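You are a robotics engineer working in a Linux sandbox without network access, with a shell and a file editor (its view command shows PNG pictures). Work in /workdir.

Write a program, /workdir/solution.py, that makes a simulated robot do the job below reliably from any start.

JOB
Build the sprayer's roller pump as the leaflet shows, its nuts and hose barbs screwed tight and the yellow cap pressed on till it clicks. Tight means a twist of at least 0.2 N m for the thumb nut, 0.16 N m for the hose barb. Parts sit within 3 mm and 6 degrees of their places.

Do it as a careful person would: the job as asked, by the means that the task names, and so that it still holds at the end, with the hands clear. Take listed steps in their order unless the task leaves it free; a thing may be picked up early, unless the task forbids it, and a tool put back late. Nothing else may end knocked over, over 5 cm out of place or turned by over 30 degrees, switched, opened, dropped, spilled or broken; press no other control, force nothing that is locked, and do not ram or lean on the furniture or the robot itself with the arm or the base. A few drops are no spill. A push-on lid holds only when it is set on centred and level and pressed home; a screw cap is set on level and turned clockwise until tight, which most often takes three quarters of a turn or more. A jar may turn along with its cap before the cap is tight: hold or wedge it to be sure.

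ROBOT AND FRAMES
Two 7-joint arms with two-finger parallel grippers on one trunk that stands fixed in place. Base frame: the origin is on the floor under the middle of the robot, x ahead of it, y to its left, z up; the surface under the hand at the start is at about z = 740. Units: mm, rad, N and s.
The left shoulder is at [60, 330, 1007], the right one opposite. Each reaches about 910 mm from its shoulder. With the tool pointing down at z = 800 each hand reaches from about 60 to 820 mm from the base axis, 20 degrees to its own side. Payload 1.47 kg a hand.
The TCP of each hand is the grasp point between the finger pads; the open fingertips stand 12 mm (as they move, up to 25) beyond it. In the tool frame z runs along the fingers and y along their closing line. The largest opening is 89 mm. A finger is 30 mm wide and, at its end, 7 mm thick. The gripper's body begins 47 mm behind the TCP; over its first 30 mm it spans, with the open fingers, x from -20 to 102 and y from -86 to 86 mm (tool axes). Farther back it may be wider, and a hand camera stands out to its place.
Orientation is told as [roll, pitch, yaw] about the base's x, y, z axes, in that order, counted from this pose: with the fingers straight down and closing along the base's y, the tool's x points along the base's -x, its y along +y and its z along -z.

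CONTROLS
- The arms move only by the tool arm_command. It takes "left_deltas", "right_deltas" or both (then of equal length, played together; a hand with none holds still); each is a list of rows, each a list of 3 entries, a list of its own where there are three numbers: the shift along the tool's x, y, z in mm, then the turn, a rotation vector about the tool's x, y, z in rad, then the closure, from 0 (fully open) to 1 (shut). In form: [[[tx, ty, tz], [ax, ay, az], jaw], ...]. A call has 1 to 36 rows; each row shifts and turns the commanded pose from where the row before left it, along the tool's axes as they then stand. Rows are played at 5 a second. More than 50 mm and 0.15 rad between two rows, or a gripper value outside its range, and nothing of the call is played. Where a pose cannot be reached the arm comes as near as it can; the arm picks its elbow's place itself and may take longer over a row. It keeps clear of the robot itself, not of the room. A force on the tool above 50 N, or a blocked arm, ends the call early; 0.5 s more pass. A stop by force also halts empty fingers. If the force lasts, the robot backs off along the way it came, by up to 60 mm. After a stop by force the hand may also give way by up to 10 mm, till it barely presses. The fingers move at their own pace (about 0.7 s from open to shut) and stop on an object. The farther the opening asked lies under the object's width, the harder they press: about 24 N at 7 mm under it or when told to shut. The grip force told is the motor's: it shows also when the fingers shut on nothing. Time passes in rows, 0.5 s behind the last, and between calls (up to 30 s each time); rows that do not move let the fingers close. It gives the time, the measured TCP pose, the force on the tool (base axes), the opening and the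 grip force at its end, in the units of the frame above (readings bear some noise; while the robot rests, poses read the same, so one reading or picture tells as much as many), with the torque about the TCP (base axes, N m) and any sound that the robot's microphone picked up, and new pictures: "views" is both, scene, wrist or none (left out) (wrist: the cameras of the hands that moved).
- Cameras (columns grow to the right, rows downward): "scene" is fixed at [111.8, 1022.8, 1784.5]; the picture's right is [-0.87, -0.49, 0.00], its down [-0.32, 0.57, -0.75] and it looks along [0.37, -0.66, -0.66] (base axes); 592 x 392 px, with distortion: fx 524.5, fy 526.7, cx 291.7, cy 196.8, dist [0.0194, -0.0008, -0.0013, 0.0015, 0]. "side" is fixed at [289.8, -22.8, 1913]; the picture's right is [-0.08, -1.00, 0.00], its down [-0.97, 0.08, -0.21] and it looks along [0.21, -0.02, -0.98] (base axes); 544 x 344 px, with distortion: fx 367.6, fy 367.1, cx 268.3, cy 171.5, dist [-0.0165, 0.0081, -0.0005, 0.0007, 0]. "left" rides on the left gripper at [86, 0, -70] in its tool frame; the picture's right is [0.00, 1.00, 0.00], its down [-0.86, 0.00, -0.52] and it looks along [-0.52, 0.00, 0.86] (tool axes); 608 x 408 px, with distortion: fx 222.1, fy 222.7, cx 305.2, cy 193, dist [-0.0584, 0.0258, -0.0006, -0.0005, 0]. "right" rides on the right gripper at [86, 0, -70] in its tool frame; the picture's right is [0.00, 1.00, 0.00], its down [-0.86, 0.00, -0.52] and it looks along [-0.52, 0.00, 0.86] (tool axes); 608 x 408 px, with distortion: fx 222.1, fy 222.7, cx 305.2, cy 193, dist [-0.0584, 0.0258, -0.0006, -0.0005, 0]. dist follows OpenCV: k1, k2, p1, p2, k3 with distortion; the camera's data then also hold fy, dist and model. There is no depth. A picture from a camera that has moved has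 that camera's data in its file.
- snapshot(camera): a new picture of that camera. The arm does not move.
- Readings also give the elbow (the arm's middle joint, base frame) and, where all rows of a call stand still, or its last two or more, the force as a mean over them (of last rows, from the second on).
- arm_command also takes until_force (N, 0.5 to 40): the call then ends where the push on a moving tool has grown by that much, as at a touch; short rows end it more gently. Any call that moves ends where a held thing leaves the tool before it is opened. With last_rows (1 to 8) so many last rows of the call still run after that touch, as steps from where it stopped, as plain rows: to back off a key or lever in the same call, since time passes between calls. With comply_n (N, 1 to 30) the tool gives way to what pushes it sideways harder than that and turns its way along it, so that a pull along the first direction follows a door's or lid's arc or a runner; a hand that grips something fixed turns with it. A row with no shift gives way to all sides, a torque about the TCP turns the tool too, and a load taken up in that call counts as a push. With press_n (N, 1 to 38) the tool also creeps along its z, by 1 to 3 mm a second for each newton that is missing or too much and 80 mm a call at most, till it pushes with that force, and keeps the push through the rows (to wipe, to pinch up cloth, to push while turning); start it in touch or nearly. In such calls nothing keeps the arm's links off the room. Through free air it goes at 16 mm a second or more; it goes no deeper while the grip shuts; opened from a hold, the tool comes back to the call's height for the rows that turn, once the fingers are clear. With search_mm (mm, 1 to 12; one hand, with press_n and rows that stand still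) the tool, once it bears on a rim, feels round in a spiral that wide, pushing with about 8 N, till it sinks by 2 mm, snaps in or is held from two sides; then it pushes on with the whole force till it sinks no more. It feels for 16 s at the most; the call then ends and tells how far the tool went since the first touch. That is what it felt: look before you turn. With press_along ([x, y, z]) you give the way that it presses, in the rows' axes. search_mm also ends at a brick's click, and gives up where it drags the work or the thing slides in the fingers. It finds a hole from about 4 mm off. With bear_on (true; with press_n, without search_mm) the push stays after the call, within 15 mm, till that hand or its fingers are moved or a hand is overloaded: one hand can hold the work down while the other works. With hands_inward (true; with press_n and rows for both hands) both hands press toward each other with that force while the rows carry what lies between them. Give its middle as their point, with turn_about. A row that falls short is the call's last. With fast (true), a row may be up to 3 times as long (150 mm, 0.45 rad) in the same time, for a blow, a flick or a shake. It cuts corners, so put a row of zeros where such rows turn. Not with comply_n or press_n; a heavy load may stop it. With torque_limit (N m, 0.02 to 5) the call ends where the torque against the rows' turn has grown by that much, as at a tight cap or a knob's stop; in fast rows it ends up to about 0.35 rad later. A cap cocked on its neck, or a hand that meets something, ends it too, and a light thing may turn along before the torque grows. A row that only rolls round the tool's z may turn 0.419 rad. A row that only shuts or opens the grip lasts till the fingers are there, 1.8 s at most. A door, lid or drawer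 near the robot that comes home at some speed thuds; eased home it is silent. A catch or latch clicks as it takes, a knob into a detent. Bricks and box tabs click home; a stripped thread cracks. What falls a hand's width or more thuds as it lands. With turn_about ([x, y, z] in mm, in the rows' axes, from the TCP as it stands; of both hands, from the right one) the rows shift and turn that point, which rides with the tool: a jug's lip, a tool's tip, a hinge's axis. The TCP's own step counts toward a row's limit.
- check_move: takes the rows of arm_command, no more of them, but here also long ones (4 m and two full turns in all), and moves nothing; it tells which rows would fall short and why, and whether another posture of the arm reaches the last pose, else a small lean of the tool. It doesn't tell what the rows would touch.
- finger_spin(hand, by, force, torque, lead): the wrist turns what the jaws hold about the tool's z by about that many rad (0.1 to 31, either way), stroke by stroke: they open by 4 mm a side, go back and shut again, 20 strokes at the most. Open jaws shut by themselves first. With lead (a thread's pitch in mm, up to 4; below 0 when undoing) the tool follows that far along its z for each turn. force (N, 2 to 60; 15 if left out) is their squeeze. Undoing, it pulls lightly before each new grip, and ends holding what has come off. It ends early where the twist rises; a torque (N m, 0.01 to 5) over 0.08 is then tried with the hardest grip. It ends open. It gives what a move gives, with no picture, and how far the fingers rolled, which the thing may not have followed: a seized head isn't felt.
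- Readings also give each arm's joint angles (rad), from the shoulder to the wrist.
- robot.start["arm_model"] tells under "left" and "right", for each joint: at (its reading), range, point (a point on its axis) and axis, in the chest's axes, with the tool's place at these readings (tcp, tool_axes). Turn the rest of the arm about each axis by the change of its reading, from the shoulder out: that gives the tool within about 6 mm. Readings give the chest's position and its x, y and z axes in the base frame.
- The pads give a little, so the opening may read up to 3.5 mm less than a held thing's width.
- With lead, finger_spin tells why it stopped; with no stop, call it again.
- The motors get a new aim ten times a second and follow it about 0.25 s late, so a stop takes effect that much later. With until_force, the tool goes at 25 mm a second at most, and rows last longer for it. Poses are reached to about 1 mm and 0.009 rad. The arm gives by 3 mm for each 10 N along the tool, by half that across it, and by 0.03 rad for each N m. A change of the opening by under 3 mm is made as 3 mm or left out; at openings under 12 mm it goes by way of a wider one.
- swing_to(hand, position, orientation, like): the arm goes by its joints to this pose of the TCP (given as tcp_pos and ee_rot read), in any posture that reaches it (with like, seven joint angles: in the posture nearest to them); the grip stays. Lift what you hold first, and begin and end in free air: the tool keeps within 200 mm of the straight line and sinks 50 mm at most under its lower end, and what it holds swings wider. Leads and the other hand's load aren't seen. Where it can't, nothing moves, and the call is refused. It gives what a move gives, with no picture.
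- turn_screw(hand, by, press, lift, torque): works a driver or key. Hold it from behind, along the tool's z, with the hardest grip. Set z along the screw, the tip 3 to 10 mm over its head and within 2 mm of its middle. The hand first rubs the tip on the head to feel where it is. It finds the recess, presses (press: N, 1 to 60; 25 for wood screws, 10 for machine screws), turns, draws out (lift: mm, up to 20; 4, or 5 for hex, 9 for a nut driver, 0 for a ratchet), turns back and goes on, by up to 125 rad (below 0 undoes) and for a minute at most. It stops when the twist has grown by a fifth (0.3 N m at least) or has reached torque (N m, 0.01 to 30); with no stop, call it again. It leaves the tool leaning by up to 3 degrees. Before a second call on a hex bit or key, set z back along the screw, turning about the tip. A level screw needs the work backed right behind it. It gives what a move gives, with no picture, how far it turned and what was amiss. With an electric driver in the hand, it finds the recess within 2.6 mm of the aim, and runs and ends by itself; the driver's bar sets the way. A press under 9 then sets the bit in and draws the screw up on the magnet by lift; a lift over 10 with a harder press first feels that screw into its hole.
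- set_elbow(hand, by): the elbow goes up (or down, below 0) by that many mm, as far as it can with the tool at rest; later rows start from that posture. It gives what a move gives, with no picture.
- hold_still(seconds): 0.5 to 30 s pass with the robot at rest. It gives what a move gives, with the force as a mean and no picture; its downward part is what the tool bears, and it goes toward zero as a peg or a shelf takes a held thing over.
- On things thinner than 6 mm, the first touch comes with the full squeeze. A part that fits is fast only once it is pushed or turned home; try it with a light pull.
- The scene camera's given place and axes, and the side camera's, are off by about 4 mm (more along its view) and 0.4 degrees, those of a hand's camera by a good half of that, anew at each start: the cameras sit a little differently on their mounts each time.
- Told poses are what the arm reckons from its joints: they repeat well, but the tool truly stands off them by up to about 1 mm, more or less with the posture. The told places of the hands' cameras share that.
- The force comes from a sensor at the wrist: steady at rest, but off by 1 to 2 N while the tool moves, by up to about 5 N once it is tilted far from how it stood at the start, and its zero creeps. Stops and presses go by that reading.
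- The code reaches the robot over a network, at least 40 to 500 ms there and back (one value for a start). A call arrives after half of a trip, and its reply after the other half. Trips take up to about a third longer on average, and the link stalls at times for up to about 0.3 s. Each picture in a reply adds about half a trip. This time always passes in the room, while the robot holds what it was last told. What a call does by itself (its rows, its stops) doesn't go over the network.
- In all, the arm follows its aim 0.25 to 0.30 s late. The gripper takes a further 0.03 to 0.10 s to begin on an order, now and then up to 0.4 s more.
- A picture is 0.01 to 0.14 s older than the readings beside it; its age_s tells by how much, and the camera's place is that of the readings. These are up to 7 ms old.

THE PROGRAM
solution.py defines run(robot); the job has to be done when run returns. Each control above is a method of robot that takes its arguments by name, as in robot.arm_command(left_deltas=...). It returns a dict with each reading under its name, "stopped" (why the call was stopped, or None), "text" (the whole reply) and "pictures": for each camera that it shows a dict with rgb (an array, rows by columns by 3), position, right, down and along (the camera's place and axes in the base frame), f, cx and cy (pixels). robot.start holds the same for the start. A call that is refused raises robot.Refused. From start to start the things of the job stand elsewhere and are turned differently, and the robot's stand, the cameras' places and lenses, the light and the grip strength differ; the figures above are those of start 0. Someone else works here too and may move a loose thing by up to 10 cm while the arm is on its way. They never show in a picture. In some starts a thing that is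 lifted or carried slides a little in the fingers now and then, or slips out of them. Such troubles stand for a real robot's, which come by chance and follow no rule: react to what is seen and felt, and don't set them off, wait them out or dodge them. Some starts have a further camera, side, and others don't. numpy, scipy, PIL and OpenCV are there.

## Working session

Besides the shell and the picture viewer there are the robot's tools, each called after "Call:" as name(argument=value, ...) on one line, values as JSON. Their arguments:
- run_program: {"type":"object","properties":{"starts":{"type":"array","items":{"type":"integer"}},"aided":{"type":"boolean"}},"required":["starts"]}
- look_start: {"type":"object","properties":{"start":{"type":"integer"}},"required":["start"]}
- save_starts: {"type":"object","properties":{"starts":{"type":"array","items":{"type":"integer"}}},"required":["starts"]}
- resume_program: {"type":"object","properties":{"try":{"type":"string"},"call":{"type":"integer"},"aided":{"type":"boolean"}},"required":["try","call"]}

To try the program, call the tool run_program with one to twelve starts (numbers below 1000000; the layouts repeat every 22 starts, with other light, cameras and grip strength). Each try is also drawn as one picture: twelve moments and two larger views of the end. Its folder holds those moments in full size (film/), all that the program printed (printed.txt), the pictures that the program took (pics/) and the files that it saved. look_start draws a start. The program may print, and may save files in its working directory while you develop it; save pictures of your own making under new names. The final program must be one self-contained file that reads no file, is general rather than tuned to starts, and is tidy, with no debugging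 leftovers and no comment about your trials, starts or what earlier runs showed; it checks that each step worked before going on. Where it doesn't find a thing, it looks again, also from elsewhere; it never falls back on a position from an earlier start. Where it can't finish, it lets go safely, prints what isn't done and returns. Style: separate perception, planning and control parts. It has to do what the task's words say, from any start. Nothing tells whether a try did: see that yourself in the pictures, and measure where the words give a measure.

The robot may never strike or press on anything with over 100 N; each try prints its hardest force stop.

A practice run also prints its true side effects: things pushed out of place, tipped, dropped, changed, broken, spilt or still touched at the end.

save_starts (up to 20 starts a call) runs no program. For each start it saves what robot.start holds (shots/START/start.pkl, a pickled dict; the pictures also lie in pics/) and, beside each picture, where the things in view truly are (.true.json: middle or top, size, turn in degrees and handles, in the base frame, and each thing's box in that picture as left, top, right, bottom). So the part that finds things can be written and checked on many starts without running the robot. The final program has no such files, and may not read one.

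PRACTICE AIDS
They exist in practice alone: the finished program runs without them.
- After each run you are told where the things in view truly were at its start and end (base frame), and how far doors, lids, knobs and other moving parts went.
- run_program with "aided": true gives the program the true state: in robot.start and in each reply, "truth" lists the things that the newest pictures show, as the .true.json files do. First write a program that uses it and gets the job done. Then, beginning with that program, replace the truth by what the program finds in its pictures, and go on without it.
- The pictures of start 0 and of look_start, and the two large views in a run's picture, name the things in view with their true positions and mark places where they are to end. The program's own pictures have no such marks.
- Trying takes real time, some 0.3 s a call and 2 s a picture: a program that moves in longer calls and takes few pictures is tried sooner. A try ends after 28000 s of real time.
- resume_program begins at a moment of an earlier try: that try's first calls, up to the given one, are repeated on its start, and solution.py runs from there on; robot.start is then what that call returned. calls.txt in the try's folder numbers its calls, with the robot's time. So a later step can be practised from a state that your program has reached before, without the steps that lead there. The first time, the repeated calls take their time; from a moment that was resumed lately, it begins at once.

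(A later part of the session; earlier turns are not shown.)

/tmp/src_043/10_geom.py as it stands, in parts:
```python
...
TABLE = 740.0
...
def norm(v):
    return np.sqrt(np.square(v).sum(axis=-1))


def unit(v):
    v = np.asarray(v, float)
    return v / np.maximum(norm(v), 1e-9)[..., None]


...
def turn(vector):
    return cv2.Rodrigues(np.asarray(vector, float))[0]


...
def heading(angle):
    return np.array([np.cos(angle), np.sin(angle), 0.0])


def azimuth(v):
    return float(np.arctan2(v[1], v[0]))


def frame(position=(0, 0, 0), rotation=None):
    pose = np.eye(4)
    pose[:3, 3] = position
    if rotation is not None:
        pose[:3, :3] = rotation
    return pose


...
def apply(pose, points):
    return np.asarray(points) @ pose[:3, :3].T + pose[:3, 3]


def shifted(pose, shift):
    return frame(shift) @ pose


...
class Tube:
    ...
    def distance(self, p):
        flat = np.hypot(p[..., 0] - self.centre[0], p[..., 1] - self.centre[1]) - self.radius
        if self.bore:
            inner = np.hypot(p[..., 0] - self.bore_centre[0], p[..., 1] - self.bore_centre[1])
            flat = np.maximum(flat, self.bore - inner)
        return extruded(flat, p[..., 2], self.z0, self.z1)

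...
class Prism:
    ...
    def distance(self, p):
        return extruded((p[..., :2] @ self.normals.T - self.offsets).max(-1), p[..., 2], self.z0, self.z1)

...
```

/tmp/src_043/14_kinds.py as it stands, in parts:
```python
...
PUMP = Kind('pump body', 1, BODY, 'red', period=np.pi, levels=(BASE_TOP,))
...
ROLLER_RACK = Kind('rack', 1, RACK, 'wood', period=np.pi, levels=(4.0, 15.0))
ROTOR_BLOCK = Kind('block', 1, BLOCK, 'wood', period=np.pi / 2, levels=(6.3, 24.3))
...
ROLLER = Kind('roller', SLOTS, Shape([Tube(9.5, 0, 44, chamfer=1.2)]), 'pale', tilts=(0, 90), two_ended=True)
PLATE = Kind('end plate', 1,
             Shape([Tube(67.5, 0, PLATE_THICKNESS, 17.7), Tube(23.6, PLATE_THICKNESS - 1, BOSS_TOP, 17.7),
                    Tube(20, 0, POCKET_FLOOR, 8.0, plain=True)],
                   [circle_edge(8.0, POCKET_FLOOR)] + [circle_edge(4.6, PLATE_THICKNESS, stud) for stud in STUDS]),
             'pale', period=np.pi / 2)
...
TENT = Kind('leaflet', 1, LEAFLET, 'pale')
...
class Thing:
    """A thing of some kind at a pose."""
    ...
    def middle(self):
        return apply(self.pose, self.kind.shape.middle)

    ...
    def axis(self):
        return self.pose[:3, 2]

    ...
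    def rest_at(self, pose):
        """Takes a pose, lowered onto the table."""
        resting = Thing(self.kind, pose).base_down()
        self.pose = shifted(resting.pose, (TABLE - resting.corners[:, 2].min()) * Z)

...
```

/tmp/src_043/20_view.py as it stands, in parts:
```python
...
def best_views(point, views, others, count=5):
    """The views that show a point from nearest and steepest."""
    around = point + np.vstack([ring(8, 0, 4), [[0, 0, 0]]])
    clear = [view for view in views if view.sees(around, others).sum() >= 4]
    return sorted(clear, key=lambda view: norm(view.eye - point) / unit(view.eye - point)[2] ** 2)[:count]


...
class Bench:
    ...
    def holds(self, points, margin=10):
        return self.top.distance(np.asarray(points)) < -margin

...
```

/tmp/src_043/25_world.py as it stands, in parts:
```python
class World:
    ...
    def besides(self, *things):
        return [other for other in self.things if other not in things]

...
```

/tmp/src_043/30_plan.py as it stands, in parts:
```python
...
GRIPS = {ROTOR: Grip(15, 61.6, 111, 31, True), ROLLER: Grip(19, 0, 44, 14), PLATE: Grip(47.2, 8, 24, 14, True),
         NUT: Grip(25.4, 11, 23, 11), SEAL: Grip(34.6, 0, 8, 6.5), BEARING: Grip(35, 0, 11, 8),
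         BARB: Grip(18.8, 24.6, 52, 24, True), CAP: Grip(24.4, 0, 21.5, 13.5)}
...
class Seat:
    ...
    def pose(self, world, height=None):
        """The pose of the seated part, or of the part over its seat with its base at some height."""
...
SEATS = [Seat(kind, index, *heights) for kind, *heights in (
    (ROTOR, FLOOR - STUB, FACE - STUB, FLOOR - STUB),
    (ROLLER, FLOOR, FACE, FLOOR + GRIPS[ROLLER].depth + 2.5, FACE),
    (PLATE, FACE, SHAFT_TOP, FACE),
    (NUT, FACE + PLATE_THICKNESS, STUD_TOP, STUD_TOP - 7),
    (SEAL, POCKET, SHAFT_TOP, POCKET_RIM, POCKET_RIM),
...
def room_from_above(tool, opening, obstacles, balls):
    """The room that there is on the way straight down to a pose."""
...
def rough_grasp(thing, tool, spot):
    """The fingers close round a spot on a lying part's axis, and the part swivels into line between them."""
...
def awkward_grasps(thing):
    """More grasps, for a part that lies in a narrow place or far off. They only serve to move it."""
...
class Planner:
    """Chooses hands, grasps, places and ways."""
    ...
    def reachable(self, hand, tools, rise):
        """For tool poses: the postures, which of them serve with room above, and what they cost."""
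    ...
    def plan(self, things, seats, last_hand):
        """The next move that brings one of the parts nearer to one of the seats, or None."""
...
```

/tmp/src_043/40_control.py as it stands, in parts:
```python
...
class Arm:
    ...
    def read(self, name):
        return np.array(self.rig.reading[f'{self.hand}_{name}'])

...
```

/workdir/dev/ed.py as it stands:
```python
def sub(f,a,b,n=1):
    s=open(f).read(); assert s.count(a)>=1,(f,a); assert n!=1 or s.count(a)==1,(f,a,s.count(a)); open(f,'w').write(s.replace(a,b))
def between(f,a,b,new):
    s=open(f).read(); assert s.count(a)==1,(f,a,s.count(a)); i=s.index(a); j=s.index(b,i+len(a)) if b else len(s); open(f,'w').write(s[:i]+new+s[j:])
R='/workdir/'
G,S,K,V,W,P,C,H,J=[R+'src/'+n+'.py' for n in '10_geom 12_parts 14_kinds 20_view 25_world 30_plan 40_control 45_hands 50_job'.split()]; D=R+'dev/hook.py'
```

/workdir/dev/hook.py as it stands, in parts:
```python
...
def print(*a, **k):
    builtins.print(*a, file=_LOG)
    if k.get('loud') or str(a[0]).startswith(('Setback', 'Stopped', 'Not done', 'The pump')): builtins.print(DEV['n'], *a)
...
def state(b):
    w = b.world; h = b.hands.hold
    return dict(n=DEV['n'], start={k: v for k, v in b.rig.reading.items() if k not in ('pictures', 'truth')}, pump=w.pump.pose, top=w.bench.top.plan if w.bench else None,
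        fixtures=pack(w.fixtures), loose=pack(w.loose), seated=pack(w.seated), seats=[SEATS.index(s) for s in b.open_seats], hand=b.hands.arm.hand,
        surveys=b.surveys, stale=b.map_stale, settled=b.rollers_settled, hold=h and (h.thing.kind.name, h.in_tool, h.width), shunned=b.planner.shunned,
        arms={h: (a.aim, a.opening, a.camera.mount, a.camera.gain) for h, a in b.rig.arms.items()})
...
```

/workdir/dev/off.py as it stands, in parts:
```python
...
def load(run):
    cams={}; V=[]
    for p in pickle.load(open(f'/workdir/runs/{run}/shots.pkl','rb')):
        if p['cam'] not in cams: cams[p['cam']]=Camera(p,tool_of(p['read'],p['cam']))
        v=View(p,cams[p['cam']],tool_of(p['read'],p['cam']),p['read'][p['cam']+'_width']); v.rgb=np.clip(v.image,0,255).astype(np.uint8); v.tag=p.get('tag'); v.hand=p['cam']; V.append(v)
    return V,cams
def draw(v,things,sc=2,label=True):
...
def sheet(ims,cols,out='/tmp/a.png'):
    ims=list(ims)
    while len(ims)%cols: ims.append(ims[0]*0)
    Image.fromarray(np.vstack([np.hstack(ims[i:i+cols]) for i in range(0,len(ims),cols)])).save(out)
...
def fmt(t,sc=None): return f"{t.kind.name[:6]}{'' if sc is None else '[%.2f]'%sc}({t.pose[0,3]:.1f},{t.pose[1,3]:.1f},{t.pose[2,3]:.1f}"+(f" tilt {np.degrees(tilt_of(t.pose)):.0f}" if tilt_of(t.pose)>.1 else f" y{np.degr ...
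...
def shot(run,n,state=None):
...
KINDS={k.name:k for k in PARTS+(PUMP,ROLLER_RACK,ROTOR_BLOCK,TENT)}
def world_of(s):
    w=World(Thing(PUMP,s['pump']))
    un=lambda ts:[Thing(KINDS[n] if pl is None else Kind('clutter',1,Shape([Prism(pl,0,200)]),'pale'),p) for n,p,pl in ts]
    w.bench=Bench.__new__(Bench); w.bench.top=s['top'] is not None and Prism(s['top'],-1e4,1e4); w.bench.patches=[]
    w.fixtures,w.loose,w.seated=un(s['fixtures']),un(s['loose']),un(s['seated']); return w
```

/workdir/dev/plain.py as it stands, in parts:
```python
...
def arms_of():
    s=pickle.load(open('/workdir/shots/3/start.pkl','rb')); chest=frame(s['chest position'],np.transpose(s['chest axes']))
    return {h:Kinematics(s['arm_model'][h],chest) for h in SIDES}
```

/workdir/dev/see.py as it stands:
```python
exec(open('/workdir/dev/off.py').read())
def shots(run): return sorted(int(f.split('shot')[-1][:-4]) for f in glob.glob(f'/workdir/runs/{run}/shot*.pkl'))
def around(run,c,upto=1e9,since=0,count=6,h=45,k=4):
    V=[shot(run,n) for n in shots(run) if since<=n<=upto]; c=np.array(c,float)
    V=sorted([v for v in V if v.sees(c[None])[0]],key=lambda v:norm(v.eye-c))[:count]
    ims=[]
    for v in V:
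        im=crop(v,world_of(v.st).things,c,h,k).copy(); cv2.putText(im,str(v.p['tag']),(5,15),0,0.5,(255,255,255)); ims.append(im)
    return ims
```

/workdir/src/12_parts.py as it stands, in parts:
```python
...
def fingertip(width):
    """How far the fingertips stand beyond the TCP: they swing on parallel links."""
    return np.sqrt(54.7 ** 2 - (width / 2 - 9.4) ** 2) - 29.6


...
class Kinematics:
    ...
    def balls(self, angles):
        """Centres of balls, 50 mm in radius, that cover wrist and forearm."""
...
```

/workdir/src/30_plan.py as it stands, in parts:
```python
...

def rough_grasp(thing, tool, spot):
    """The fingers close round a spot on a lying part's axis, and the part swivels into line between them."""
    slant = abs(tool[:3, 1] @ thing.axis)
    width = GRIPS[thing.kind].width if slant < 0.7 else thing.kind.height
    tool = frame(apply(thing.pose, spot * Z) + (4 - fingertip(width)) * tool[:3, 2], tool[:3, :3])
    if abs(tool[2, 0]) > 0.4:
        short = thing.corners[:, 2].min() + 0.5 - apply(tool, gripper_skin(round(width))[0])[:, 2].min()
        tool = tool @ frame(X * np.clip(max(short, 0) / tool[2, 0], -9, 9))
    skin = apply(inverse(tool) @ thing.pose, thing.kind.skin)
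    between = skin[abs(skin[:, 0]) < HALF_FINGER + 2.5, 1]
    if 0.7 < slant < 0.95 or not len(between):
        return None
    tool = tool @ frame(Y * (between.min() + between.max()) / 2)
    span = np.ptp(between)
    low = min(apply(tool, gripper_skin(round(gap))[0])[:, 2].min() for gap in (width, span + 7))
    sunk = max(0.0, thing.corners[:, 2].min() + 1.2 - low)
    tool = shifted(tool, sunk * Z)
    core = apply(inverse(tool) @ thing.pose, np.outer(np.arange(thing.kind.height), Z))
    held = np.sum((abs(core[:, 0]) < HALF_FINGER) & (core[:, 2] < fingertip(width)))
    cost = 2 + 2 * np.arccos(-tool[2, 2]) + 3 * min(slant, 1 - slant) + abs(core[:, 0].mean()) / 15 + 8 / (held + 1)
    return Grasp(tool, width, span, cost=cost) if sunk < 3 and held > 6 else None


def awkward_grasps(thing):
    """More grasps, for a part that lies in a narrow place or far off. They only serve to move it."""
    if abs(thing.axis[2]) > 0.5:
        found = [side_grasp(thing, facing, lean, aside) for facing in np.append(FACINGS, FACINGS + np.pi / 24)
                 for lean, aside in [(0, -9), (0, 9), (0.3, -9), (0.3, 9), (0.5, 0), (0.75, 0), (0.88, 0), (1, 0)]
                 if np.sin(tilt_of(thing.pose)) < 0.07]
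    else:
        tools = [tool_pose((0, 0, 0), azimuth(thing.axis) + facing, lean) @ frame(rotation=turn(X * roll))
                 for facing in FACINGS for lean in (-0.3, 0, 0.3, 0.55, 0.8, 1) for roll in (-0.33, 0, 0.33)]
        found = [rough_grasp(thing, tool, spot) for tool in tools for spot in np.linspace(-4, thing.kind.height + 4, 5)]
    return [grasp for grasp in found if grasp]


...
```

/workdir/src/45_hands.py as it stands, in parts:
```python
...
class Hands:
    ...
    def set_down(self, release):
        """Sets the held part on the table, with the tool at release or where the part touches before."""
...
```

View /tmp/a.png

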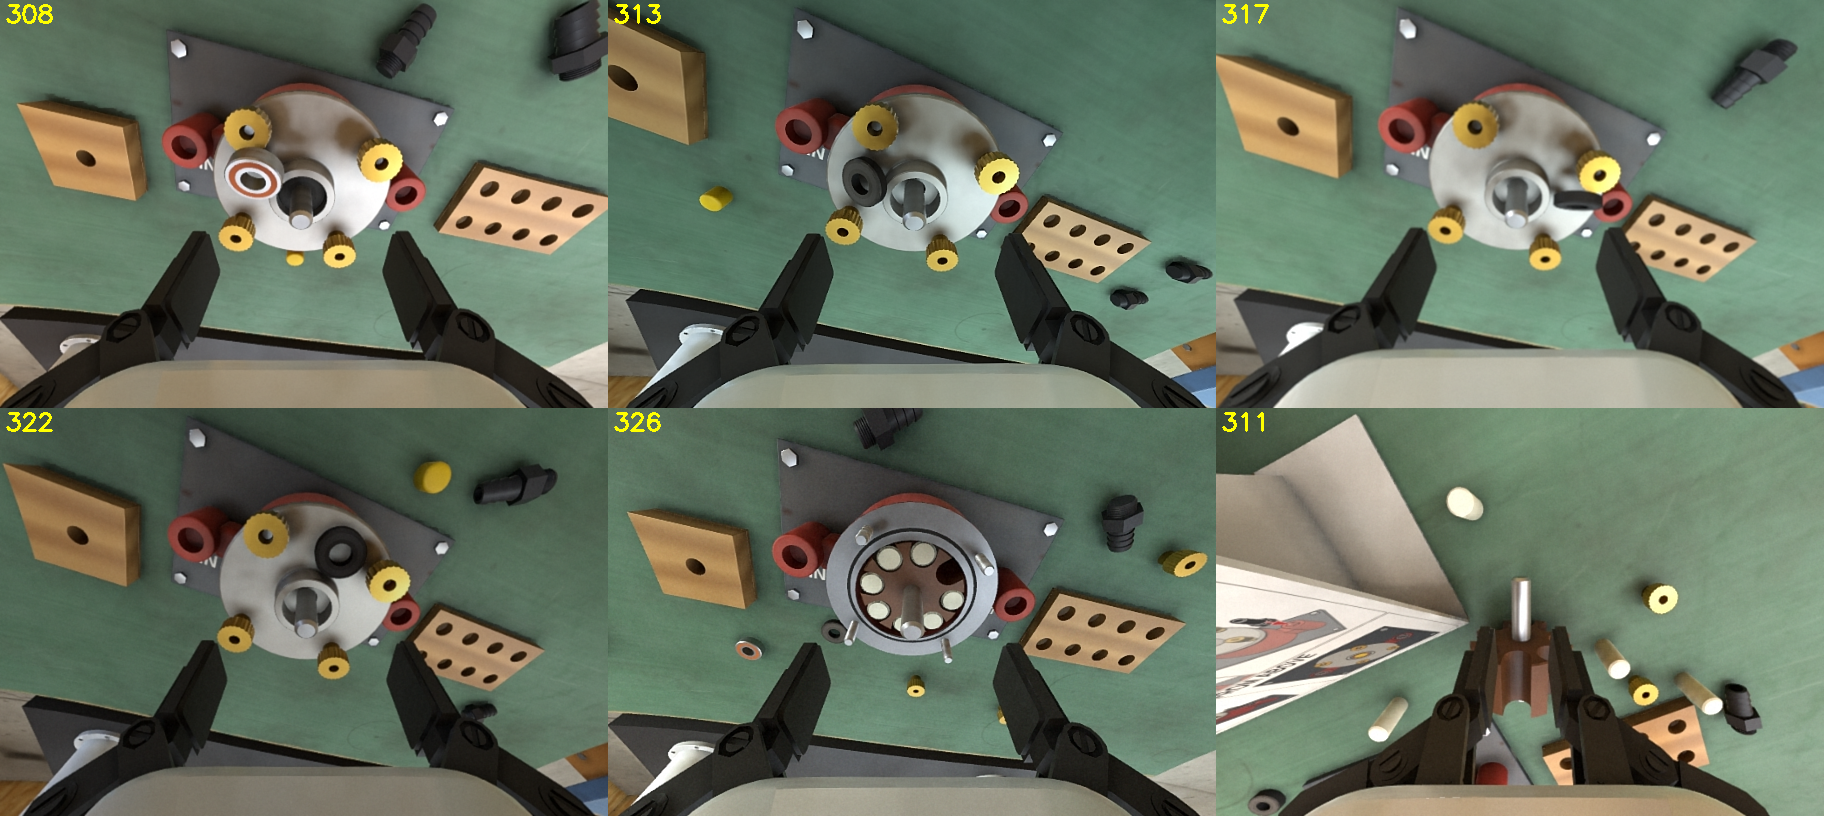

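```bash
cd /workdir; for r in $(cut -d' ' -f1 /tmp/stat.txt); do grep -h Setback runs/$r/printed.txt | sed -E 's/^[0-9]+ //; s/the (left|right) arm/the arm/' | cut -c1-130 | sed "s/^/$r /"; done > /tmp/sb.txt; cut -d' ' -f2- /tmp/sb.txt | sort | uniq -c | sort -rn | head -50; grep -E "left the|leaves|slipped|did not get" /tmp/sb.txt | cut -c1-150
```

```text
     12 Setback: the fingers missed the thumb nut.
     12 Setback: the fingers missed the hose barb.
     12 Setback: the arm did not get there: stopped (right hand): the held thing left the tool; the commanded pose is now the measured one
     10 Setback: the arm did not get there: stopped (left hand): the held thing left the tool; the commanded pose is now the measured one.
      8 Setback: the arm did not get there: stopped in row 5 (left hand): the held thing left the tool; the commanded pose is now the meas
      7 Setback: the arm did not get there: stopped in row 3 (left hand): the held thing left the tool; the commanded pose is now the meas
      7 Setback: swing_to was refused: it found no way there; nothing moved.
      6 Setback: the fingers touched something by the roller.
      5 Setback: the rotor is not where it was.
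      5 Setback: the arm did not get there: stopped in row 4 (right hand): the held thing left the tool; the commanded pose is now the mea
      4 Setback: there is no way to fetch the roller.
      4 Setback: the rotor has shifted in the fingers.
      4 Setback: the rotor does not go in.
      4 Setback: the roller has shifted in the fingers.
      4 Setback: the arm did not get there: it fell short.
      3 Setback: the hose barb has shifted in the fingers.
      3 Setback: the arm did not get there: stopped in row 5 (right hand): the held thing left the tool; the commanded pose is now the mea
      2 Setback: the thumb nut is not where it was.
      2 Setback: the roller is not where it was.
      2 Setback: the fingers touched something by the thumb nut.
      2 Setback: the fingers missed the bearing.
      2 Setback: the arm did not get there: stopped in row 3 (right hand): the held thing left the tool; the commanded pose is now the mea
      1 Setback: there is no way to fetch the thumb nut.
      1 Setback: the thumb nut has shifted in the fingers.
      1 Setback: the hose barb is not where it was.
      1 Setback: the hose barb does not go in.
      1 Setback: the fingers missed the seal.
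      1 Setback: the fingers missed the cap.
      1 Setback: the end plate is not where it was.
      1 Setback: the end plate has shifted in the fingers.
      1 Setback: the arm did not get there: stopped in row 7 (right hand): the held thing left the tool; the commanded pose is now the mea
      1 Setback: the arm did not get there: stopped in row 7 (left hand): the held thing left the tool; the commanded pose is now the meas
      1 Setback: the arm did not get there: stopped in row 6 (right hand): the held thing left the tool; the commanded pose is now the mea
      1 Setback: the arm did not get there: stopped in row 6 (left hand): the held thing left the tool; the commanded pose is now the meas
025_start26 Setback: the arm did not get there: stopped (right hand): the held thing left the tool; the commanded pose is now the measured one
025_start28 Setback: the arm did not get there: stopped in row 5 (left hand): the held thing left the tool; the commanded pose is now the meas
025_start28 Setback: the arm did not get there: stopped (right hand): the held thing left the tool; the commanded pose is now the measured one
025_start28 Setback: the arm did not get there: stopped in row 3 (left hand): the held thing left the tool; the commanded pose is now the meas
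025_start28 Setback: the arm did not get there: stopped (right hand): the held thing left the tool; the commanded pose is now the measured one
025_start28 Setback: the arm did not get there: it fell short.
027_start31 Setback: the arm did not get there: stopped in row 4 (right hand): the held thing left the tool; the commanded pose is now the mea
028_start37 Setback: the arm did not get there: stopped in row 3 (right hand): the held thing left the tool; the commanded pose is now the mea
028_start37 Setback: the arm did not get there: stopped (right hand): the held thing left the tool; the commanded pose is now the measured one
028_start37 Setback: the arm did not get there: stopped in row 6 (right hand): the held thing left the tool; the commanded pose is now the mea
028_start37 Setback: the arm did not get there: stopped (left hand): the held thing left the tool; the commanded pose is now the measured one.
028_start37 Setback: the arm did not get there: stopped in row 3 (left hand): the held thing left the tool; the commanded pose is now the meas
028_start38 Setback: the arm did not get there: stopped (left hand): the held thing left the tool; the commanded pose is now the measured one.
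028_start39 Setback: the arm did not get there: stopped (right hand): the held thing left the tool; the commanded pose is now the measured one
028_start40 Setback: the arm did not get there: it fell short.
028_start40 Setback: the arm did not get there: it fell short.
028_start41 Setback: the arm did not get there: stopped (right hand): the held thing left the tool; the commanded pose is now the measured one
028_start41 Setback: the arm did not get there: stopped in row 3 (left hand): the held thing left the tool; the commanded pose is now the meas
028_start42 Setback: the arm did not get there: stopped (left hand): the held thing left the tool; the commanded pose is now the measured one.
028_start42 Setback: the arm did not get there: stopped in row 5 (left hand): the held thing left the tool; the commanded pose is now the meas
028_start44 Setback: the arm did not get there: stopped in row 7 (left hand): the held thing left the tool; the commanded pose is now the meas
028_start44 Setback: the arm did not get there: stopped in row 4 (right hand): the held thing left the tool; the commanded pose is now the mea
028_start44 Setback: the arm did not get there: stopped in row 5 (left hand): the held thing left the tool; the commanded pose is now the meas
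033_start122 Setback: the arm did not get there: stopped in row 4 (right hand): the held thing left the tool; the commanded pose is now the mea
033_start122 Setback: the arm did not get there: stopped in row 5 (left hand): the held thing left the tool; the commanded pose is now the meas
033_start148 Setback: the arm did not get there: stopped in row 6 (left hand): the held thing left the tool; the commanded pose is now the meas
033_start148 Setback: the arm did not get there: stopped (left hand): the held thing left the tool; the commanded pose is now the measured one.
033_start205 Setback: the arm did not get there: stopped in row 3 (right hand): the held thing left the tool; the commanded pose is now the mea
033_start206 Setback: the arm did not get there: stopped in row 5 (left hand): the held thing left the tool; the commanded pose is now the meas
033_start208 Setback: the arm did not get there: stopped in row 3 (left hand): the held thing left the tool; the commanded pose is now the meas
033_start208 Setback: the arm did not get there: stopped in row 3 (left hand): the held thing left the tool; the commanded pose is now the meas
035_start232 Setback: the arm did not get there: it fell short.
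040_start170 Setback: the arm did not get there: stopped in row 5 (right hand): the held thing left the tool; the commanded pose is now the mea
040_start173 Setback: the arm did not get there: stopped (right hand): the held thing left the tool; the commanded pose is now the measured one
040_start173 Setback: the arm did not get there: stopped in row 4 (right hand): the held thing left the tool; the commanded pose is now the mea
040_start173 Setback: the arm did not get there: stopped (right hand): the held thing left the tool; the commanded pose is now the measured one
040_start206 Setback: the arm did not get there: stopped in row 5 (left hand): the held thing left the tool; the commanded pose is now the meas
040_start206 Setback: the arm did not get there: stopped (left hand): the held thing left the tool; the commanded pose is now the measured one.
040_start206 Setback: the arm did not get there: stopped (left hand): the held thing left the tool; the commanded pose is now the measured one.
041_start311 Setback: the arm did not get there: stopped in row 4 (right hand): the held thing left the tool; the commanded pose is now the mea
041_start314 Setback: the arm did not get there: stopped (right hand): the held thing left the tool; the commanded pose is now the measured one
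041_start314 Setback: the arm did not get there: stopped in row 5 (right hand): the held thing left the tool; the commanded pose is now the mea
041_start314 Setback: the arm did not get there: stopped (right hand): the held thing left the tool; the commanded pose is now the measured one
041_start315 Setback: the arm did not get there: stopped in row 7 (right hand): the held thing left the tool; the commanded pose is now the mea
041_start315 Setback: the arm did not get there: stopped (right hand): the held thing left the tool; the commanded pose is now the measured one
041_start315 Setback: the arm did not get there: stopped in row 5 (right hand): the held thing left the tool; the commanded pose is now the mea
041_start316 Setback: the arm did not get there: stopped in row 5 (left hand): the held thing left the tool; the commanded pose is now the meas
041_start319 Setback: the arm did not get there: stopped (left hand): the held thing left the tool; the commanded pose is now the measured one.
043_start328 Setback: the arm did not get there: stopped in row 5 (left hand): the held thing left the tool; the commanded pose is now the meas
043_start328 Setback: the arm did not get there: stopped (left hand): the held thing left the tool; the commanded pose is now the measured one.
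043_start328 Setback: the arm did not get there: stopped in row 3 (left hand): the held thing left the tool; the commanded pose is now the meas
043_start328 Setback: the arm did not get there: stopped (right hand): the held thing left the tool; the commanded pose is now the measured one
043_start338 Setback: the arm did not get there: stopped (left hand): the held thing left the tool; the commanded pose is now the measured one.
043_start338 Setback: the arm did not get there: stopped (left hand): the held thing left the tool; the commanded pose is now the measured one.
043_start338 Setback: the arm did not get there: stopped in row 3 (left hand): the held thing left the tool; the commanded pose is now the meas
```

```bash
cd /workdir; cat > /tmp/t4.py <<'E'
exec(open('/workdir/dev/plain.py').read())
A=arms_of(); f=sorted(glob.glob('runs/045_start326/state*.pkl'),key=lambda f:int(f.split('state')[-1][:-4]))
for g in f[-4:]:
    s=pickle.load(open(g,'rb')); w=world_of(s); r=[t for t in w.loose if t.kind is ROLLER]
    print(g,[fmt(t) for t in r],[t.axis for t in r],[(o.kind.name,round(float(o.distance(r[0].middle)),1)) for o in w.besides(r[0]) if o.distance(r[0].middle)<90] if r else '')
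print([(t.kind.name,t.pose[:3,3],t.pose[:3,0]) for t in w.fixtures])
ns=sorted(int(x.split('shot')[-1][:-4]) for x in glob.glob('runs/045_start326/shot*.pkl'))[-20:]
V=[shot('045_start326',n) for n in ns]; c=np.array([788,-48,749.]); V=best_views(c,V,[],3)
sheet([draw(v,w.things,1) for v in V],3)
E
python /tmp/t4.py
```

```text
runs/045_start326/state645.pkl ['roller(788.8,-27.1,749.4 tilt 90)'] [array([-0.05, -1.  , -0.01])] [('leaflet', 10.2)]
runs/045_start326/state687.pkl ['roller(788.6,-27.3,750.0 tilt 91)'] [array([-0.05, -1.  , -0.01])] [('leaflet', 10.2)]
runs/045_start326/state729.pkl ['roller(788.4,-27.3,750.0 tilt 91)'] [array([-0.04, -1.  , -0.01])] [('leaflet', 10.3)]
runs/045_start326/state771.pkl ['roller(788.1,-26.8,749.8 tilt 91)'] [array([-0.03, -1.  , -0.01])] [('leaflet', 10.8)]
[('leaflet', array([798.  , -19.93, 740.  ]), array([ 1.  , -0.03,  0.  ])), ('rack', array([ 558.71, -260.51,  740.23]), array([ 1.,  0., -0.])), ('block', array([549.58, 214.85, 739.88]), array([ 1., -0., -0.])), ('clutter', array([  0.,   0., 740.]), array([1., 0., 0.])), ('clutter', array([  0.,   0., 740.]), array([1., 0., 0.]))]
```

View /tmp/a.png

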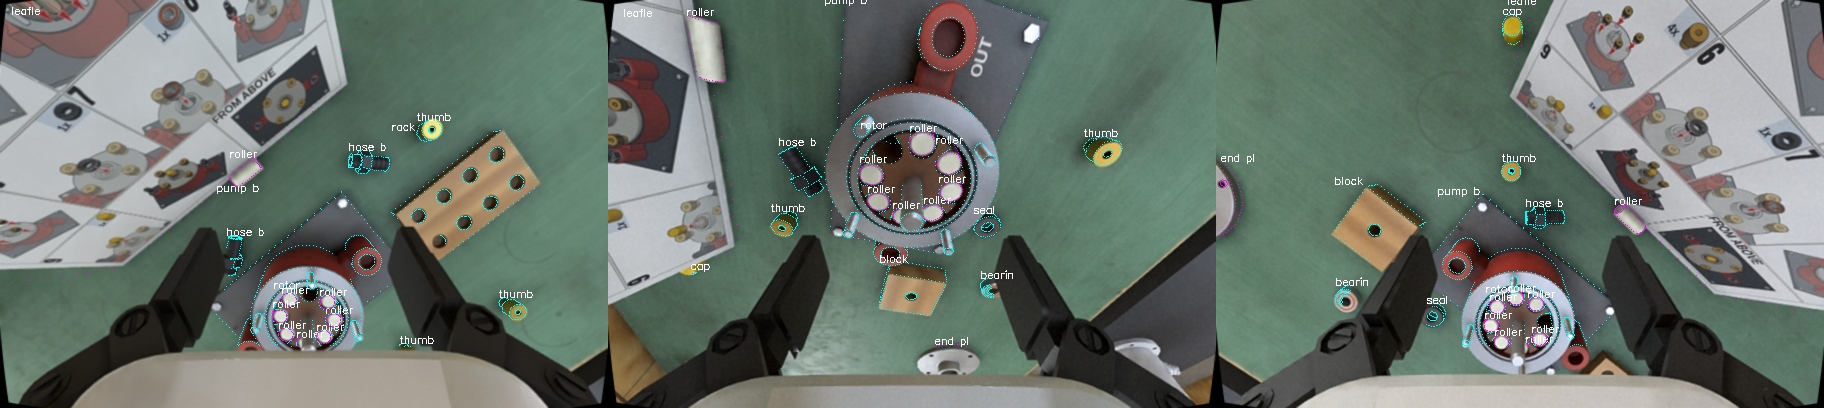

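```bash
cd /workdir; cat dev/drops.py; cat dev/perch.py | head -30; grep -h -B1 -A6 "held thing left" runs/04[03]*/log.txt | grep -E "held thing left" | grep -v Setback | cut -c1-150 | head -20
```

```text
exec(open('/workdir/dev/see.py').read())
RUNS={'026_start29':(134,177),'026_start31':(162,205),'026_start32':(136,179),'026_start34':(152,195)}
def views(run,a,b): return [shot(run,n) for n in shots(run) if a<n<=b]
YEL={'026_start29':[(498,-151,'n180'),(410,-124,'n180'),(564,-446,'n66'),(357,197,'n180'),(760,428,'c90')],
'026_start31':[(336,408,'c180'),(375,-107,'n180'),(395,-73,'n90'),(402,9,'n180'),(728,-204,'n180')],
'026_start32':[(446,25,'c0'),(583,-485,'n180'),(529,-496,'n0'),(523,-426,'n0'),(557,-573,'n180')],
'026_start34':[(278,77,'n66'),(622,-214,'n180'),(743,-312,'n180'),(574,277,'n0'),(582,471,'c0')]}
def table(views,c,others,kinds=(NUT,CAP)):
    out=[]
    for kind in kinds:
        for rot in kind.rests():
            t,s=guess_rest(kind,rot,TABLE,views[0],views[0].project(c),views[:4])
            e,l=examine(t,views,others)
            out.append((e+l/2,f"{kind.name[0].replace('t','n')}{np.degrees(tilt_of(t.pose)):.0f}"+(f"@{np.degrees(azimuth(t.axis)):.0f}" if abs(t.axis[2])<.9 else '')+f" g{s:.2f} e{e:.2f} l{l:.2f}"))
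    return ' | '.join(s for _,s in sorted(out)[::-1][:3])
__name__='x'
exec(open('/workdir/dev/maps.py').read())
def job(a):
    key,kinds=a; kinds=[KINDS[k] for k in kinds]
    V,w,T=load_survey(*key); c=w.pump.pose[:3,3]; out=[]
    close=[v for v in V if norm((v.tool[:3,3]-c)[:2])<20 and v.tool[2,3]<c[2]+180]
    for kind in kinds:
        t0=time.process_time(); col=0; th,e=find_perched(kind,[shifted(s.pose(w),(h-s.height)*Z) for s in SEATS if s.kind is kind and (kind is not ROLLER) for h in (s.height,s.entry)],w.pump,close,w.things)
        tr=min([t for t in T if NAMES[t['name']] is kind],key=lambda t:norm(t['centre']-th.middle),default=None)
        ok=tr and norm(tr['centre']-th.middle)<12
        ims=[crop(v,[th],th.middle,35,3).copy() for v in close[-4::2]]; im=np.hstack(ims); cv2.putText(im,f'{kind.name[:6]} {e:.2f} {col:.2f}',(5,15),0,0.5,(255,255,0))
        out.append((f"{key[0][-3:]} {key[1]} {kind.name[:6]} e{e:.2f} c{col:.2f} {(th.middle-c).round()} tilt {np.degrees(tilt_of(th.pose)):.0f} {time.process_time()-t0:.0f}s"+(f" TRUE {(tr['centre']-th.middle).round(1)} {tr['tilt']}" if ok else ''),im))
    return out
keys=[k for k in surveys('032*') if k[1]>0]
R,N,SE,B,CA,BA,RO='roller','thumb nut','seal','bearing','cap','hose barb','rotor'
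jobs={0:[RO],1:[N,SE,B],2:[N,SE,BA],3:[RO],4:[N,SE],5:[B,CA],6:[SE,N],7:[CA,B],8:[R],9:[R],10:[R],11:[R],12:[RO],13:[R],15:[R,'end plate'],16:[R],17:[R],20:[N,SE],21:[CA,B],22:[R]}
from multiprocessing import Pool
cv2.setNumThreads(1); ims=[]
sys.modules['x']=sys.modules['__main__']
with Pool(2) as p:
    for r in p.imap(job,[(keys[i],k) for i,k in jobs.items()]):
        for s,im in r: print(s,flush=True); ims.append(im)
sheet(ims,4)
722 r arm_c 5  t1251 [405.3 128.4 889.9] F [ 1.  -0.6  1.5] w 10.4 g 0.0 tw 0.01 {'stopped': 'stopped in row 5 (right hand): the held thing left the t
171 r swing   t286 [ 611.5 -190.1  888.3] F [1.3 2.  0.2] w 10.5 g 0.0 tw -0.00 {'stopped': 'stopped (right hand): the held thing left the tool', 'sto
727 r arm_c 6  t1300 [ 763.5 -378.8  888.1] F [ 0.1 -0.1  0.2] w 11.2 g 0.1 tw -0.02 {'stopped': 'stopped in row 4 (right hand): the held thing left t
786 r swing   t1395 [ 691.4 -379.8  851.8] F [ 0.1  0.4 -0.3] w 10.8 g 0.0 tw -0.01 {'stopped': 'stopped (right hand): the held thing left the tool', 
610 l arm_c 5  t1145 [669.5 425.2 897.7] F [0.2 0.4 0.1] w 17.6 g 0.0 tw 0.00 {'stopped': 'stopped in row 5 (left hand): the held thing left the tool'
862 l swing   t1620 [457.3 -79.7 837.2] F [-0.4  1.7 -0.7] w 11.2 g 0.2 tw -0.01 {'stopped': 'stopped (left hand): the held thing left the tool', 'sto
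938 l swing   t1753 [565.  194.7 952. ] F [1.7 2.1 0.5] w 10.4 g 0.1 tw -0.03 {'stopped': 'stopped (left hand): the held thing left the tool', 'heard'
97 l arm_c 6  t190 [495.8  55.1 938.5] F [-0.4 -0.1  0.1] w 10.8 g 0.1 tw -0.02 {'stopped': 'stopped in row 5 (left hand): the held thing left the too
177 l swing   t356 [592.8 182.9 956.8] F [0.  3.6 0.2] w 11.2 g 0.0 tw 0.00 {'stopped': 'stopped (left hand): the held thing left the tool', 'heard': 
325 l arm_c 3  t638 [425.5 -30.4 860.9] F [-0.8 -0.3  0.2] w 10.4 g 0.1 tw -0.01 {'stopped': 'stopped in row 3 (left hand): the held thing left the to
382 r swing   t753 [ 672.3 -116.3  890. ] F [0.6 2.9 0.9] w 11.2 g 0.1 tw 0.00 {'stopped': 'stopped (right hand): the held thing left the tool', 'stop
144 l swing   t234 [574.7 197.3 950.6] F [ 0.1  2.3 -0.3] w 10.4 g 0.1 tw -0.00 {'stopped': 'stopped (left hand): the held thing left the tool', 'stop
709 l swing   t1226 [633.3 599.6 835.2] F [-0.5 -0.1  0.2] w 27.3 g 0.1 tw 0.02 {'stopped': 'stopped (left hand): the held thing left the tool', 'stop
860 l arm_c 3  t1471 [700.5   4.2 835.4] F [-0.4 -0.1  0.7] w 11.3 g 0.1 tw 0.02 {'stopped': 'stopped in row 3 (left hand): the held thing left the to
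```

```bash
cd /workdir; cat > dev/against.py <<'E'
exec(open('/workdir/dev/plain.py').read())
import collections
arms=arms_of()
STATES=[sorted(glob.glob(d+'/state*.pkl'),key=lambda f:int(f.split('state')[-1][:-4])) for d in sorted(glob.glob('/workdir/runs/04[03]_start*'))]
RESTS=[('roller',90)]*4+[('thumb nut',66),('thumb nut',90),('thumb nut',180),('hose barb',97.4),('cap',90),('cap',180),('seal',0),('bearing',0)]
def case(i):
    rng=np.random.default_rng(i); k,tilt=RESTS[i%len(RESTS)]; k=KINDS[k]
    while True:
        S=[pickle.load(open(f,'rb')) for f in STATES[rng.integers(len(STATES))]]
        S=[s for s in S if s['top'] is not None and s['seats'] and SEATS[s['seats'][0]].kind is k]
        if S: break
    s=S[rng.integers(len(S))]; w=world_of(s); w.loose=[t for t in w.loose if t.kind is not k or rng.uniform()<.8]
    C=[t for t in w.things if t.kind in (PUMP,ROLLER_RACK,ROTOR_BLOCK,TENT) or (t.kind is PLATE and t in w.loose)]
    for _ in range(3000):
        o=C[rng.integers(len(C))]; a=rng.uniform(0,6.283)
        p=o.middle*[1,1,0]+(TABLE+5)*Z+330*heading(a); d=-heading(a+rng.uniform(-.6,.6))
        L=p+np.outer(np.arange(0,400,1.),d); D=o.distance(L)
        if D.min()>0 or D[0]<50: continue
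        h=L[np.argmax(D<3)]; n=unit([(o.distance(h+e)-o.distance(h-e)) for e in (X,Y)]+[0])
        yaw=azimuth(n)+rng.choice([-1,1])*np.pi/2+(rng.normal(0,.06) if rng.uniform()<.6 else rng.uniform(-1.5,1.5))
        t=Thing(k,np.eye(4)); t.rest_at(frame((0,0,0),turn(Z*yaw)@turn(Y*np.radians(tilt))))
        t.pose=shifted(t.pose,(h+45*n-t.middle)*[1,1,0]); gap=rng.choice([0.5,0.5,3,8])
        for _ in range(90):
            if o.distance(apply(t.pose,k.skin)).min()<gap+.5: break
            t.pose=shifted(t.pose,-.5*n)
        if o.kind is TENT and n[0]>-.8: continue
        if min(x.distance(apply(t.pose,k.skin)).min() for x in w.things)<-.3 or not w.bench.holds(t.middle,20) or min(norm((t.middle-A.shoulder)[:2]) for A in arms.values())>840: continue
        break
    w.loose.append(t); return s,w,t,o,n,tilt
def cell(i):
    s,w,t,o,n,tilt=case(i); P=Planner(w,arms); t0=time.process_time()
    p=P.plan([t],[SEATS[j] for j in s['seats'] if SEATS[j].kind is t.kind],s['hand'])
    return i,t.kind.name+str(tilt),o.kind.name,p is not None and p.thing is t,p is not None,round(time.process_time()-t0),t.middle.round(),round(abs(t.axis@n),2)
if __name__=='__main__':
    from multiprocessing import Pool
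    I=range(int(sys.argv[1])) if len(sys.argv)==2 else [int(a) for a in sys.argv[1:]]
    with Pool(2) as p: R=p.map(cell,I,1)
    c=collections.defaultdict(lambda:[0,0])
    for r in R: c[r[1],r[2]][0]+=r[4]; c[r[1],r[2]][1]+=1
    for k in sorted({k[0] for k in c}): print(f'{k:14s}',{o:'%d/%d'%tuple(c[k,o]) for kk,o in sorted(c) if kk==k})
    print('ok',sum(r[4] for r in R),len(R),'max cpu',max(r[5] for r in R)); print('failed',' '.join(str(r[0]) for r in R if not r[4]))
    for r in R:
        if not r[4]: print(r)
E
time python dev/against.py 240
```

```text
bearing0       {'block': '5/5', 'leaflet': '6/6', 'pump body': '4/4', 'rack': '5/5'}
cap180         {'block': '6/6', 'leaflet': '3/3', 'pump body': '2/2', 'rack': '9/9'}
cap90          {'block': '2/2', 'leaflet': '4/4', 'pump body': '8/8', 'rack': '6/6'}
hose barb97.4  {'block': '3/3', 'leaflet': '1/1', 'pump body': '6/6', 'rack': '10/10'}
roller90       {'block': '13/13', 'end plate': '19/19', 'leaflet': '14/15', 'pump body': '23/23', 'rack': '10/10'}
seal0          {'block': '3/3', 'leaflet': '2/2', 'pump body': '9/9', 'rack': '6/6'}
thumb nut180   {'block': '4/4', 'leaflet': '3/3', 'pump body': '6/6', 'rack': '7/7'}
thumb nut66    {'block': '1/2', 'leaflet': '2/4', 'pump body': '9/9', 'rack': '5/5'}
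thumb nut90    {'block': '4/4', 'leaflet': '4/4', 'pump body': '11/11', 'rack': '1/1'}
ok 236 240 max cpu 17
failed 4 28 170 232
(4, 'thumb nut66', 'block', False, False, 9, array([608., 195., 752.]), np.float64(0.03))
(28, 'thumb nut66', 'leaflet', False, False, 2, array([838., 106., 752.]), np.float64(0.02))
(170, 'roller90', 'leaflet', False, False, 3, array([769., -50., 750.]), np.float64(0.0))
(232, 'thumb nut66', 'leaflet', False, False, 2, array([839., 113., 752.]), np.float64(0.01))
real	6m29.640s
user	12m23.086s
sys	0m0.834s
```

```bash
cd /workdir; python - <<'E'
exec(open('/workdir/dev/ed.py').read())
between(P,'def rough_grasp(thing, tool, spot):',"    if abs(tool[2, 0]) > 0.4:",'''def rough_grasp(thing, tool, share):
    """The fingers close across a lying part or on its ends, and the part swivels into line between them.

    share, from -1 to 1, tells how far off its middle they take the part.
    """
    slant, half = abs(tool[:3, 1] @ thing.axis), thing.kind.height / 2
    width, aside = (GRIPS[thing.kind].width, 0) if slant < 0.7 else (thing.kind.height, 10 * share)
    spot = apply(thing.pose, (half + share * (half + 4)) * Z)
    tool = frame(spot + aside * tool[:3, 0] + (4 - fingertip(width)) * tool[:3, 2], tool[:3, :3])
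''')
sub(P,"found = [rough_grasp(thing, tool, spot) for tool in tools for spot in np.linspace(-4, thing.kind.height + 4, 5)]","found = [rough_grasp(thing, tool, share) for tool in tools for share in np.linspace(-1, 1, 5)]")
E
python dev/against.py 4 28 170 232; cat > /tmp/t2.py <<'E'
exec(open('/workdir/dev/plain.py').read())
A=arms_of(); s=pickle.load(open('runs/045_start326/state473.pkl','rb')); print(s['stale'])
for f in sorted(glob.glob('runs/045_start326/state[4-7]??.pkl')):
    s=pickle.load(open(f,'rb')); w=world_of(s); P=Planner(w,A)
    if s['stale'] or s['n']<470: continue
    seats=[SEATS[i] for i in s['seats'] if SEATS[i].kind is ROLLER]
    t0=time.time(); p=P.plan([t for t in w.loose if t.kind is ROLLER],seats,'left'); print(s['n'],time.time()-t0,p and (p.hand,p.grasp.tool[:3,3],p.grasp.tool[:3,0],p.grasp.tool[:3,2],p.grasp.opening,p.release[:3,3],p.cost))
E
python /tmp/t2.py
```

```text
roller90       {'leaflet': '1/1'}
thumb nut66    {'block': '1/1', 'leaflet': '0/2'}
ok 2 4 max cpu 9
failed 28 232
(28, 'thumb nut66', 'leaflet', False, False, 2, array([838., 106., 752.]), np.float64(0.02))
(232, 'thumb nut66', 'leaflet', False, False, 2, array([839., 113., 752.]), np.float64(0.01))
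False
473 3.6018788814544678 ('left', array([776.58, -48.49, 768.71]), array([ 0.85, -0.03,  0.52]), array([ 0.52, -0.02, -0.85]), np.float64(58.3157550854297), array([660.19, 209.78, 769.34]), np.float64(11.890036306240763))
771 3.3773882389068604 None
```

```bash
cd /workdir; cat > /tmp/t2.py <<'E'
exec(open('/workdir/dev/plain.py').read())
A=arms_of()
for f in sorted(glob.glob('runs/045_start326/state[4-7]??.pkl')):
    s=pickle.load(open(f,'rb')); w=world_of(s); P=Planner(w,A)
    if s['n']<470: continue
    t=[t for t in w.loose if t.kind is ROLLER][0]; G=[g for g in awkward_grasps(t) if g.width>40]
    print(s['n'],fmt(t),len(G),[(o.kind.name,round(float(o.distance(t.middle)),1)) for o in w.besides(t) if o.distance(t.middle)<120])
    for h in A:
        G2=[g for g in G if set_down(t,g,False) is not None]
        an,fine,_=P.reachable(h,[g.tool for g in G2],40)
        R=sorted([(round(room_from_above(g.tool,g.span+7,w.besides(t),A[h].balls(a)[0]),1),round(g.tool[2,0],2),round(g.tool[2,1],2),round(g.tool[0,0],2),round(float((t.middle-g.tool[:3,3])@g.tool[:3,0]))) for g,a,f in zip(G2,an,fine) if f])[::-1]
        print('  ',h,len(G2),fine.sum(),[tuple(map(float,r)) for r in R[:5]])
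E
python /tmp/t2.py
```

```text
473 roller(788.5,-26.9,749.6 tilt 91) 180 [('pump body', 109.2), ('leaflet', 10.4), ('hose barb', 95.7)]
   left 180 38 [(0.0, 0.52, 0.0, 0.85, -1.0), (-1.3, 0.52, 0.0, 0.82, 5.0), (-3.5, 0.52, 0.0, 0.85, -4.0), (-3.6, 0.72, 0.0, 0.68, -5.0), (-3.8, 0.52, 0.0, 0.85, -4.0)]
   right 180 59 [(0.0, 0.52, 0.0, 0.85, -1.0), (-1.3, 0.52, 0.0, 0.82, 5.0), (-3.5, 0.52, 0.0, 0.85, -4.0), (-3.6, 0.72, 0.0, 0.68, -5.0), (-3.8, 0.52, 0.0, 0.85, -4.0)]
474 roller(788.5,-26.9,749.6 tilt 91) 180 [('pump body', 109.2), ('leaflet', 10.4), ('hose barb', 95.7)]
   left 180 38 [(0.0, 0.52, 0.0, 0.85, -1.0), (-1.3, 0.52, 0.0, 0.82, 5.0), (-3.5, 0.52, 0.0, 0.85, -4.0), (-3.6, 0.72, 0.0, 0.68, -5.0), (-3.8, 0.52, 0.0, 0.85, -4.0)]
   right 180 59 [(0.0, 0.52, 0.0, 0.85, -1.0), (-1.3, 0.52, 0.0, 0.82, 5.0), (-3.5, 0.52, 0.0, 0.85, -4.0), (-3.6, 0.72, 0.0, 0.68, -5.0), (-3.8, 0.52, 0.0, 0.85, -4.0)]
518 roller(788.4,-27.0,749.5 tilt 91) 160 [('pump body', 109.0), ('leaflet', 10.6), ('hose barb', 95.6)]
   left 160 33 [(-3.1, 0.72, 0.0, 0.68, -5.0), (-3.8, 0.52, 0.0, 0.85, -4.0), (-4.0, 0.52, 0.0, 0.85, -5.0), (-4.6, 0.72, 0.0, 0.68, -5.0), (-4.6, 0.52, 0.0, 0.85, -5.0)]
   right 160 55 [(-3.1, 0.72, 0.0, 0.68, -5.0), (-3.8, 0.52, 0.0, 0.85, -4.0), (-4.0, 0.52, 0.0, 0.85, -5.0), (-4.3, 0.72, -0.23, 0.66, -16.0), (-4.6, 0.72, 0.0, 0.68, -5.0)]
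560 roller(788.2,-27.2,749.9 tilt 91) 160 [('pump body', 108.8), ('leaflet', 10.5), ('hose barb', 95.6)]
   left 160 33 [(-3.7, 0.72, 0.0, 0.68, -5.0), (-4.0, 0.52, 0.0, 0.85, -4.0), (-4.2, 0.52, 0.0, 0.85, -5.0), (-4.8, 0.52, 0.0, 0.85, -5.0), (-5.2, 0.72, 0.0, 0.68, -5.0)]
   right 160 55 [(-3.7, 0.72, 0.0, 0.68, -5.0), (-4.0, 0.52, 0.0, 0.85, -4.0), (-4.2, 0.52, 0.0, 0.85, -5.0), (-4.5, 0.72, -0.23, 0.66, -16.0), (-4.8, 0.52, 0.0, 0.85, -5.0)]
603 roller(788.5,-26.5,750.2 tilt 91) 160 [('pump body', 108.8), ('leaflet', 10.6), ('hose barb', 95.0)]
   left 160 33 [(-3.2, 0.72, 0.0, 0.68, -5.0), (-3.6, 0.52, 0.0, 0.85, -4.0), (-3.8, 0.52, 0.0, 0.85, -5.0), (-4.5, 0.52, 0.0, 0.85, -5.0), (-4.7, 0.72, 0.0, 0.68, -5.0)]
   right 160 54 [(-3.2, 0.72, 0.0, 0.68, -5.0), (-3.6, 0.52, 0.0, 0.85, -4.0), (-3.8, 0.52, 0.0, 0.85, -5.0), (-4.5, 0.52, 0.0, 0.85, -5.0), (-4.7, 0.72, 0.0, 0.68, -5.0)]
645 roller(788.8,-27.1,749.4 tilt 90) 160 [('pump body', 109.4), ('leaflet', 10.2), ('hose barb', 95.9)]
   left 160 33 [(-3.3, 0.72, 0.0, 0.68, -5.0), (-4.3, 0.52, 0.0, 0.85, -4.0), (-4.5, 0.52, 0.0, 0.85, -5.0), (-4.9, 0.72, 0.0, 0.68, -5.0), (-5.1, 0.52, 0.0, 0.85, -5.0)]
   right 160 54 [(-3.3, 0.72, 0.0, 0.68, -5.0), (-4.2, 0.72, -0.23, 0.66, -16.0), (-4.3, 0.52, 0.0, 0.85, -4.0), (-4.5, 0.52, 0.0, 0.85, -5.0), (-4.9, 0.72, 0.0, 0.68, -5.0)]
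687 roller(788.6,-27.3,750.0 tilt 91) 176 [('pump body', 109.1), ('leaflet', 10.2), ('hose barb', 95.9)]
   left 176 37 [(-0.4, 0.52, 0.0, 0.85, -1.0), (-3.9, 0.72, 0.0, 0.68, -5.0), (-4.0, 0.52, 0.0, 0.85, -4.0), (-4.3, 0.52, 0.0, 0.85, -4.0), (-5.1, 0.52, 0.0, 0.85, -5.0)]
   right 176 61 [(-0.4, 0.52, 0.0, 0.85, -1.0), (-3.9, 0.72, 0.0, 0.68, -5.0), (-4.0, 0.52, 0.0, 0.85, -4.0), (-4.3, 0.52, 0.0, 0.85, -4.0), (-4.7, 0.72, -0.23, 0.66, -16.0)]
729 roller(788.4,-27.3,750.0 tilt 91) 166 [('pump body', 109.1), ('leaflet', 10.3), ('hose barb', 95.7)]
   left 166 36 [(-4.0, 0.72, 0.0, 0.68, -5.0), (-4.3, 0.52, 0.0, 0.85, -4.0), (-4.5, 0.52, 0.0, 0.85, -5.0), (-5.1, 0.52, 0.0, 0.85, -5.0), (-5.5, 0.72, 0.0, 0.68, -5.0)]
   right 166 54 [(-4.0, 0.72, 0.0, 0.68, -5.0), (-4.3, 0.52, 0.0, 0.85, -4.0), (-4.5, 0.52, 0.0, 0.85, -5.0), (-4.8, 0.72, -0.23, 0.67, -16.0), (-5.1, 0.52, 0.0, 0.85, -5.0)]
771 roller(788.1,-26.8,749.8 tilt 91) 166 [('pump body', 108.9), ('leaflet', 10.8), ('hose barb', 95.3)]
   left 166 36 [(-3.1, 0.72, 0.0, 0.68, -5.0), (-3.4, 0.52, 0.0, 0.85, -4.0), (-3.6, 0.52, 0.0, 0.85, -5.0), (-4.2, 0.52, 0.0, 0.85, -5.0), (-4.6, 0.72, 0.0, 0.68, -5.0)]
   right 166 54 [(-3.1, 0.72, 0.0, 0.68, -5.0), (-3.4, 0.52, 0.0, 0.85, -4.0), (-3.6, 0.52, 0.0, 0.85, -5.0), (-3.9, 0.72, -0.23, 0.67, -16.0), (-4.2, 0.52, 0.0, 0.85, -5.0)]
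```

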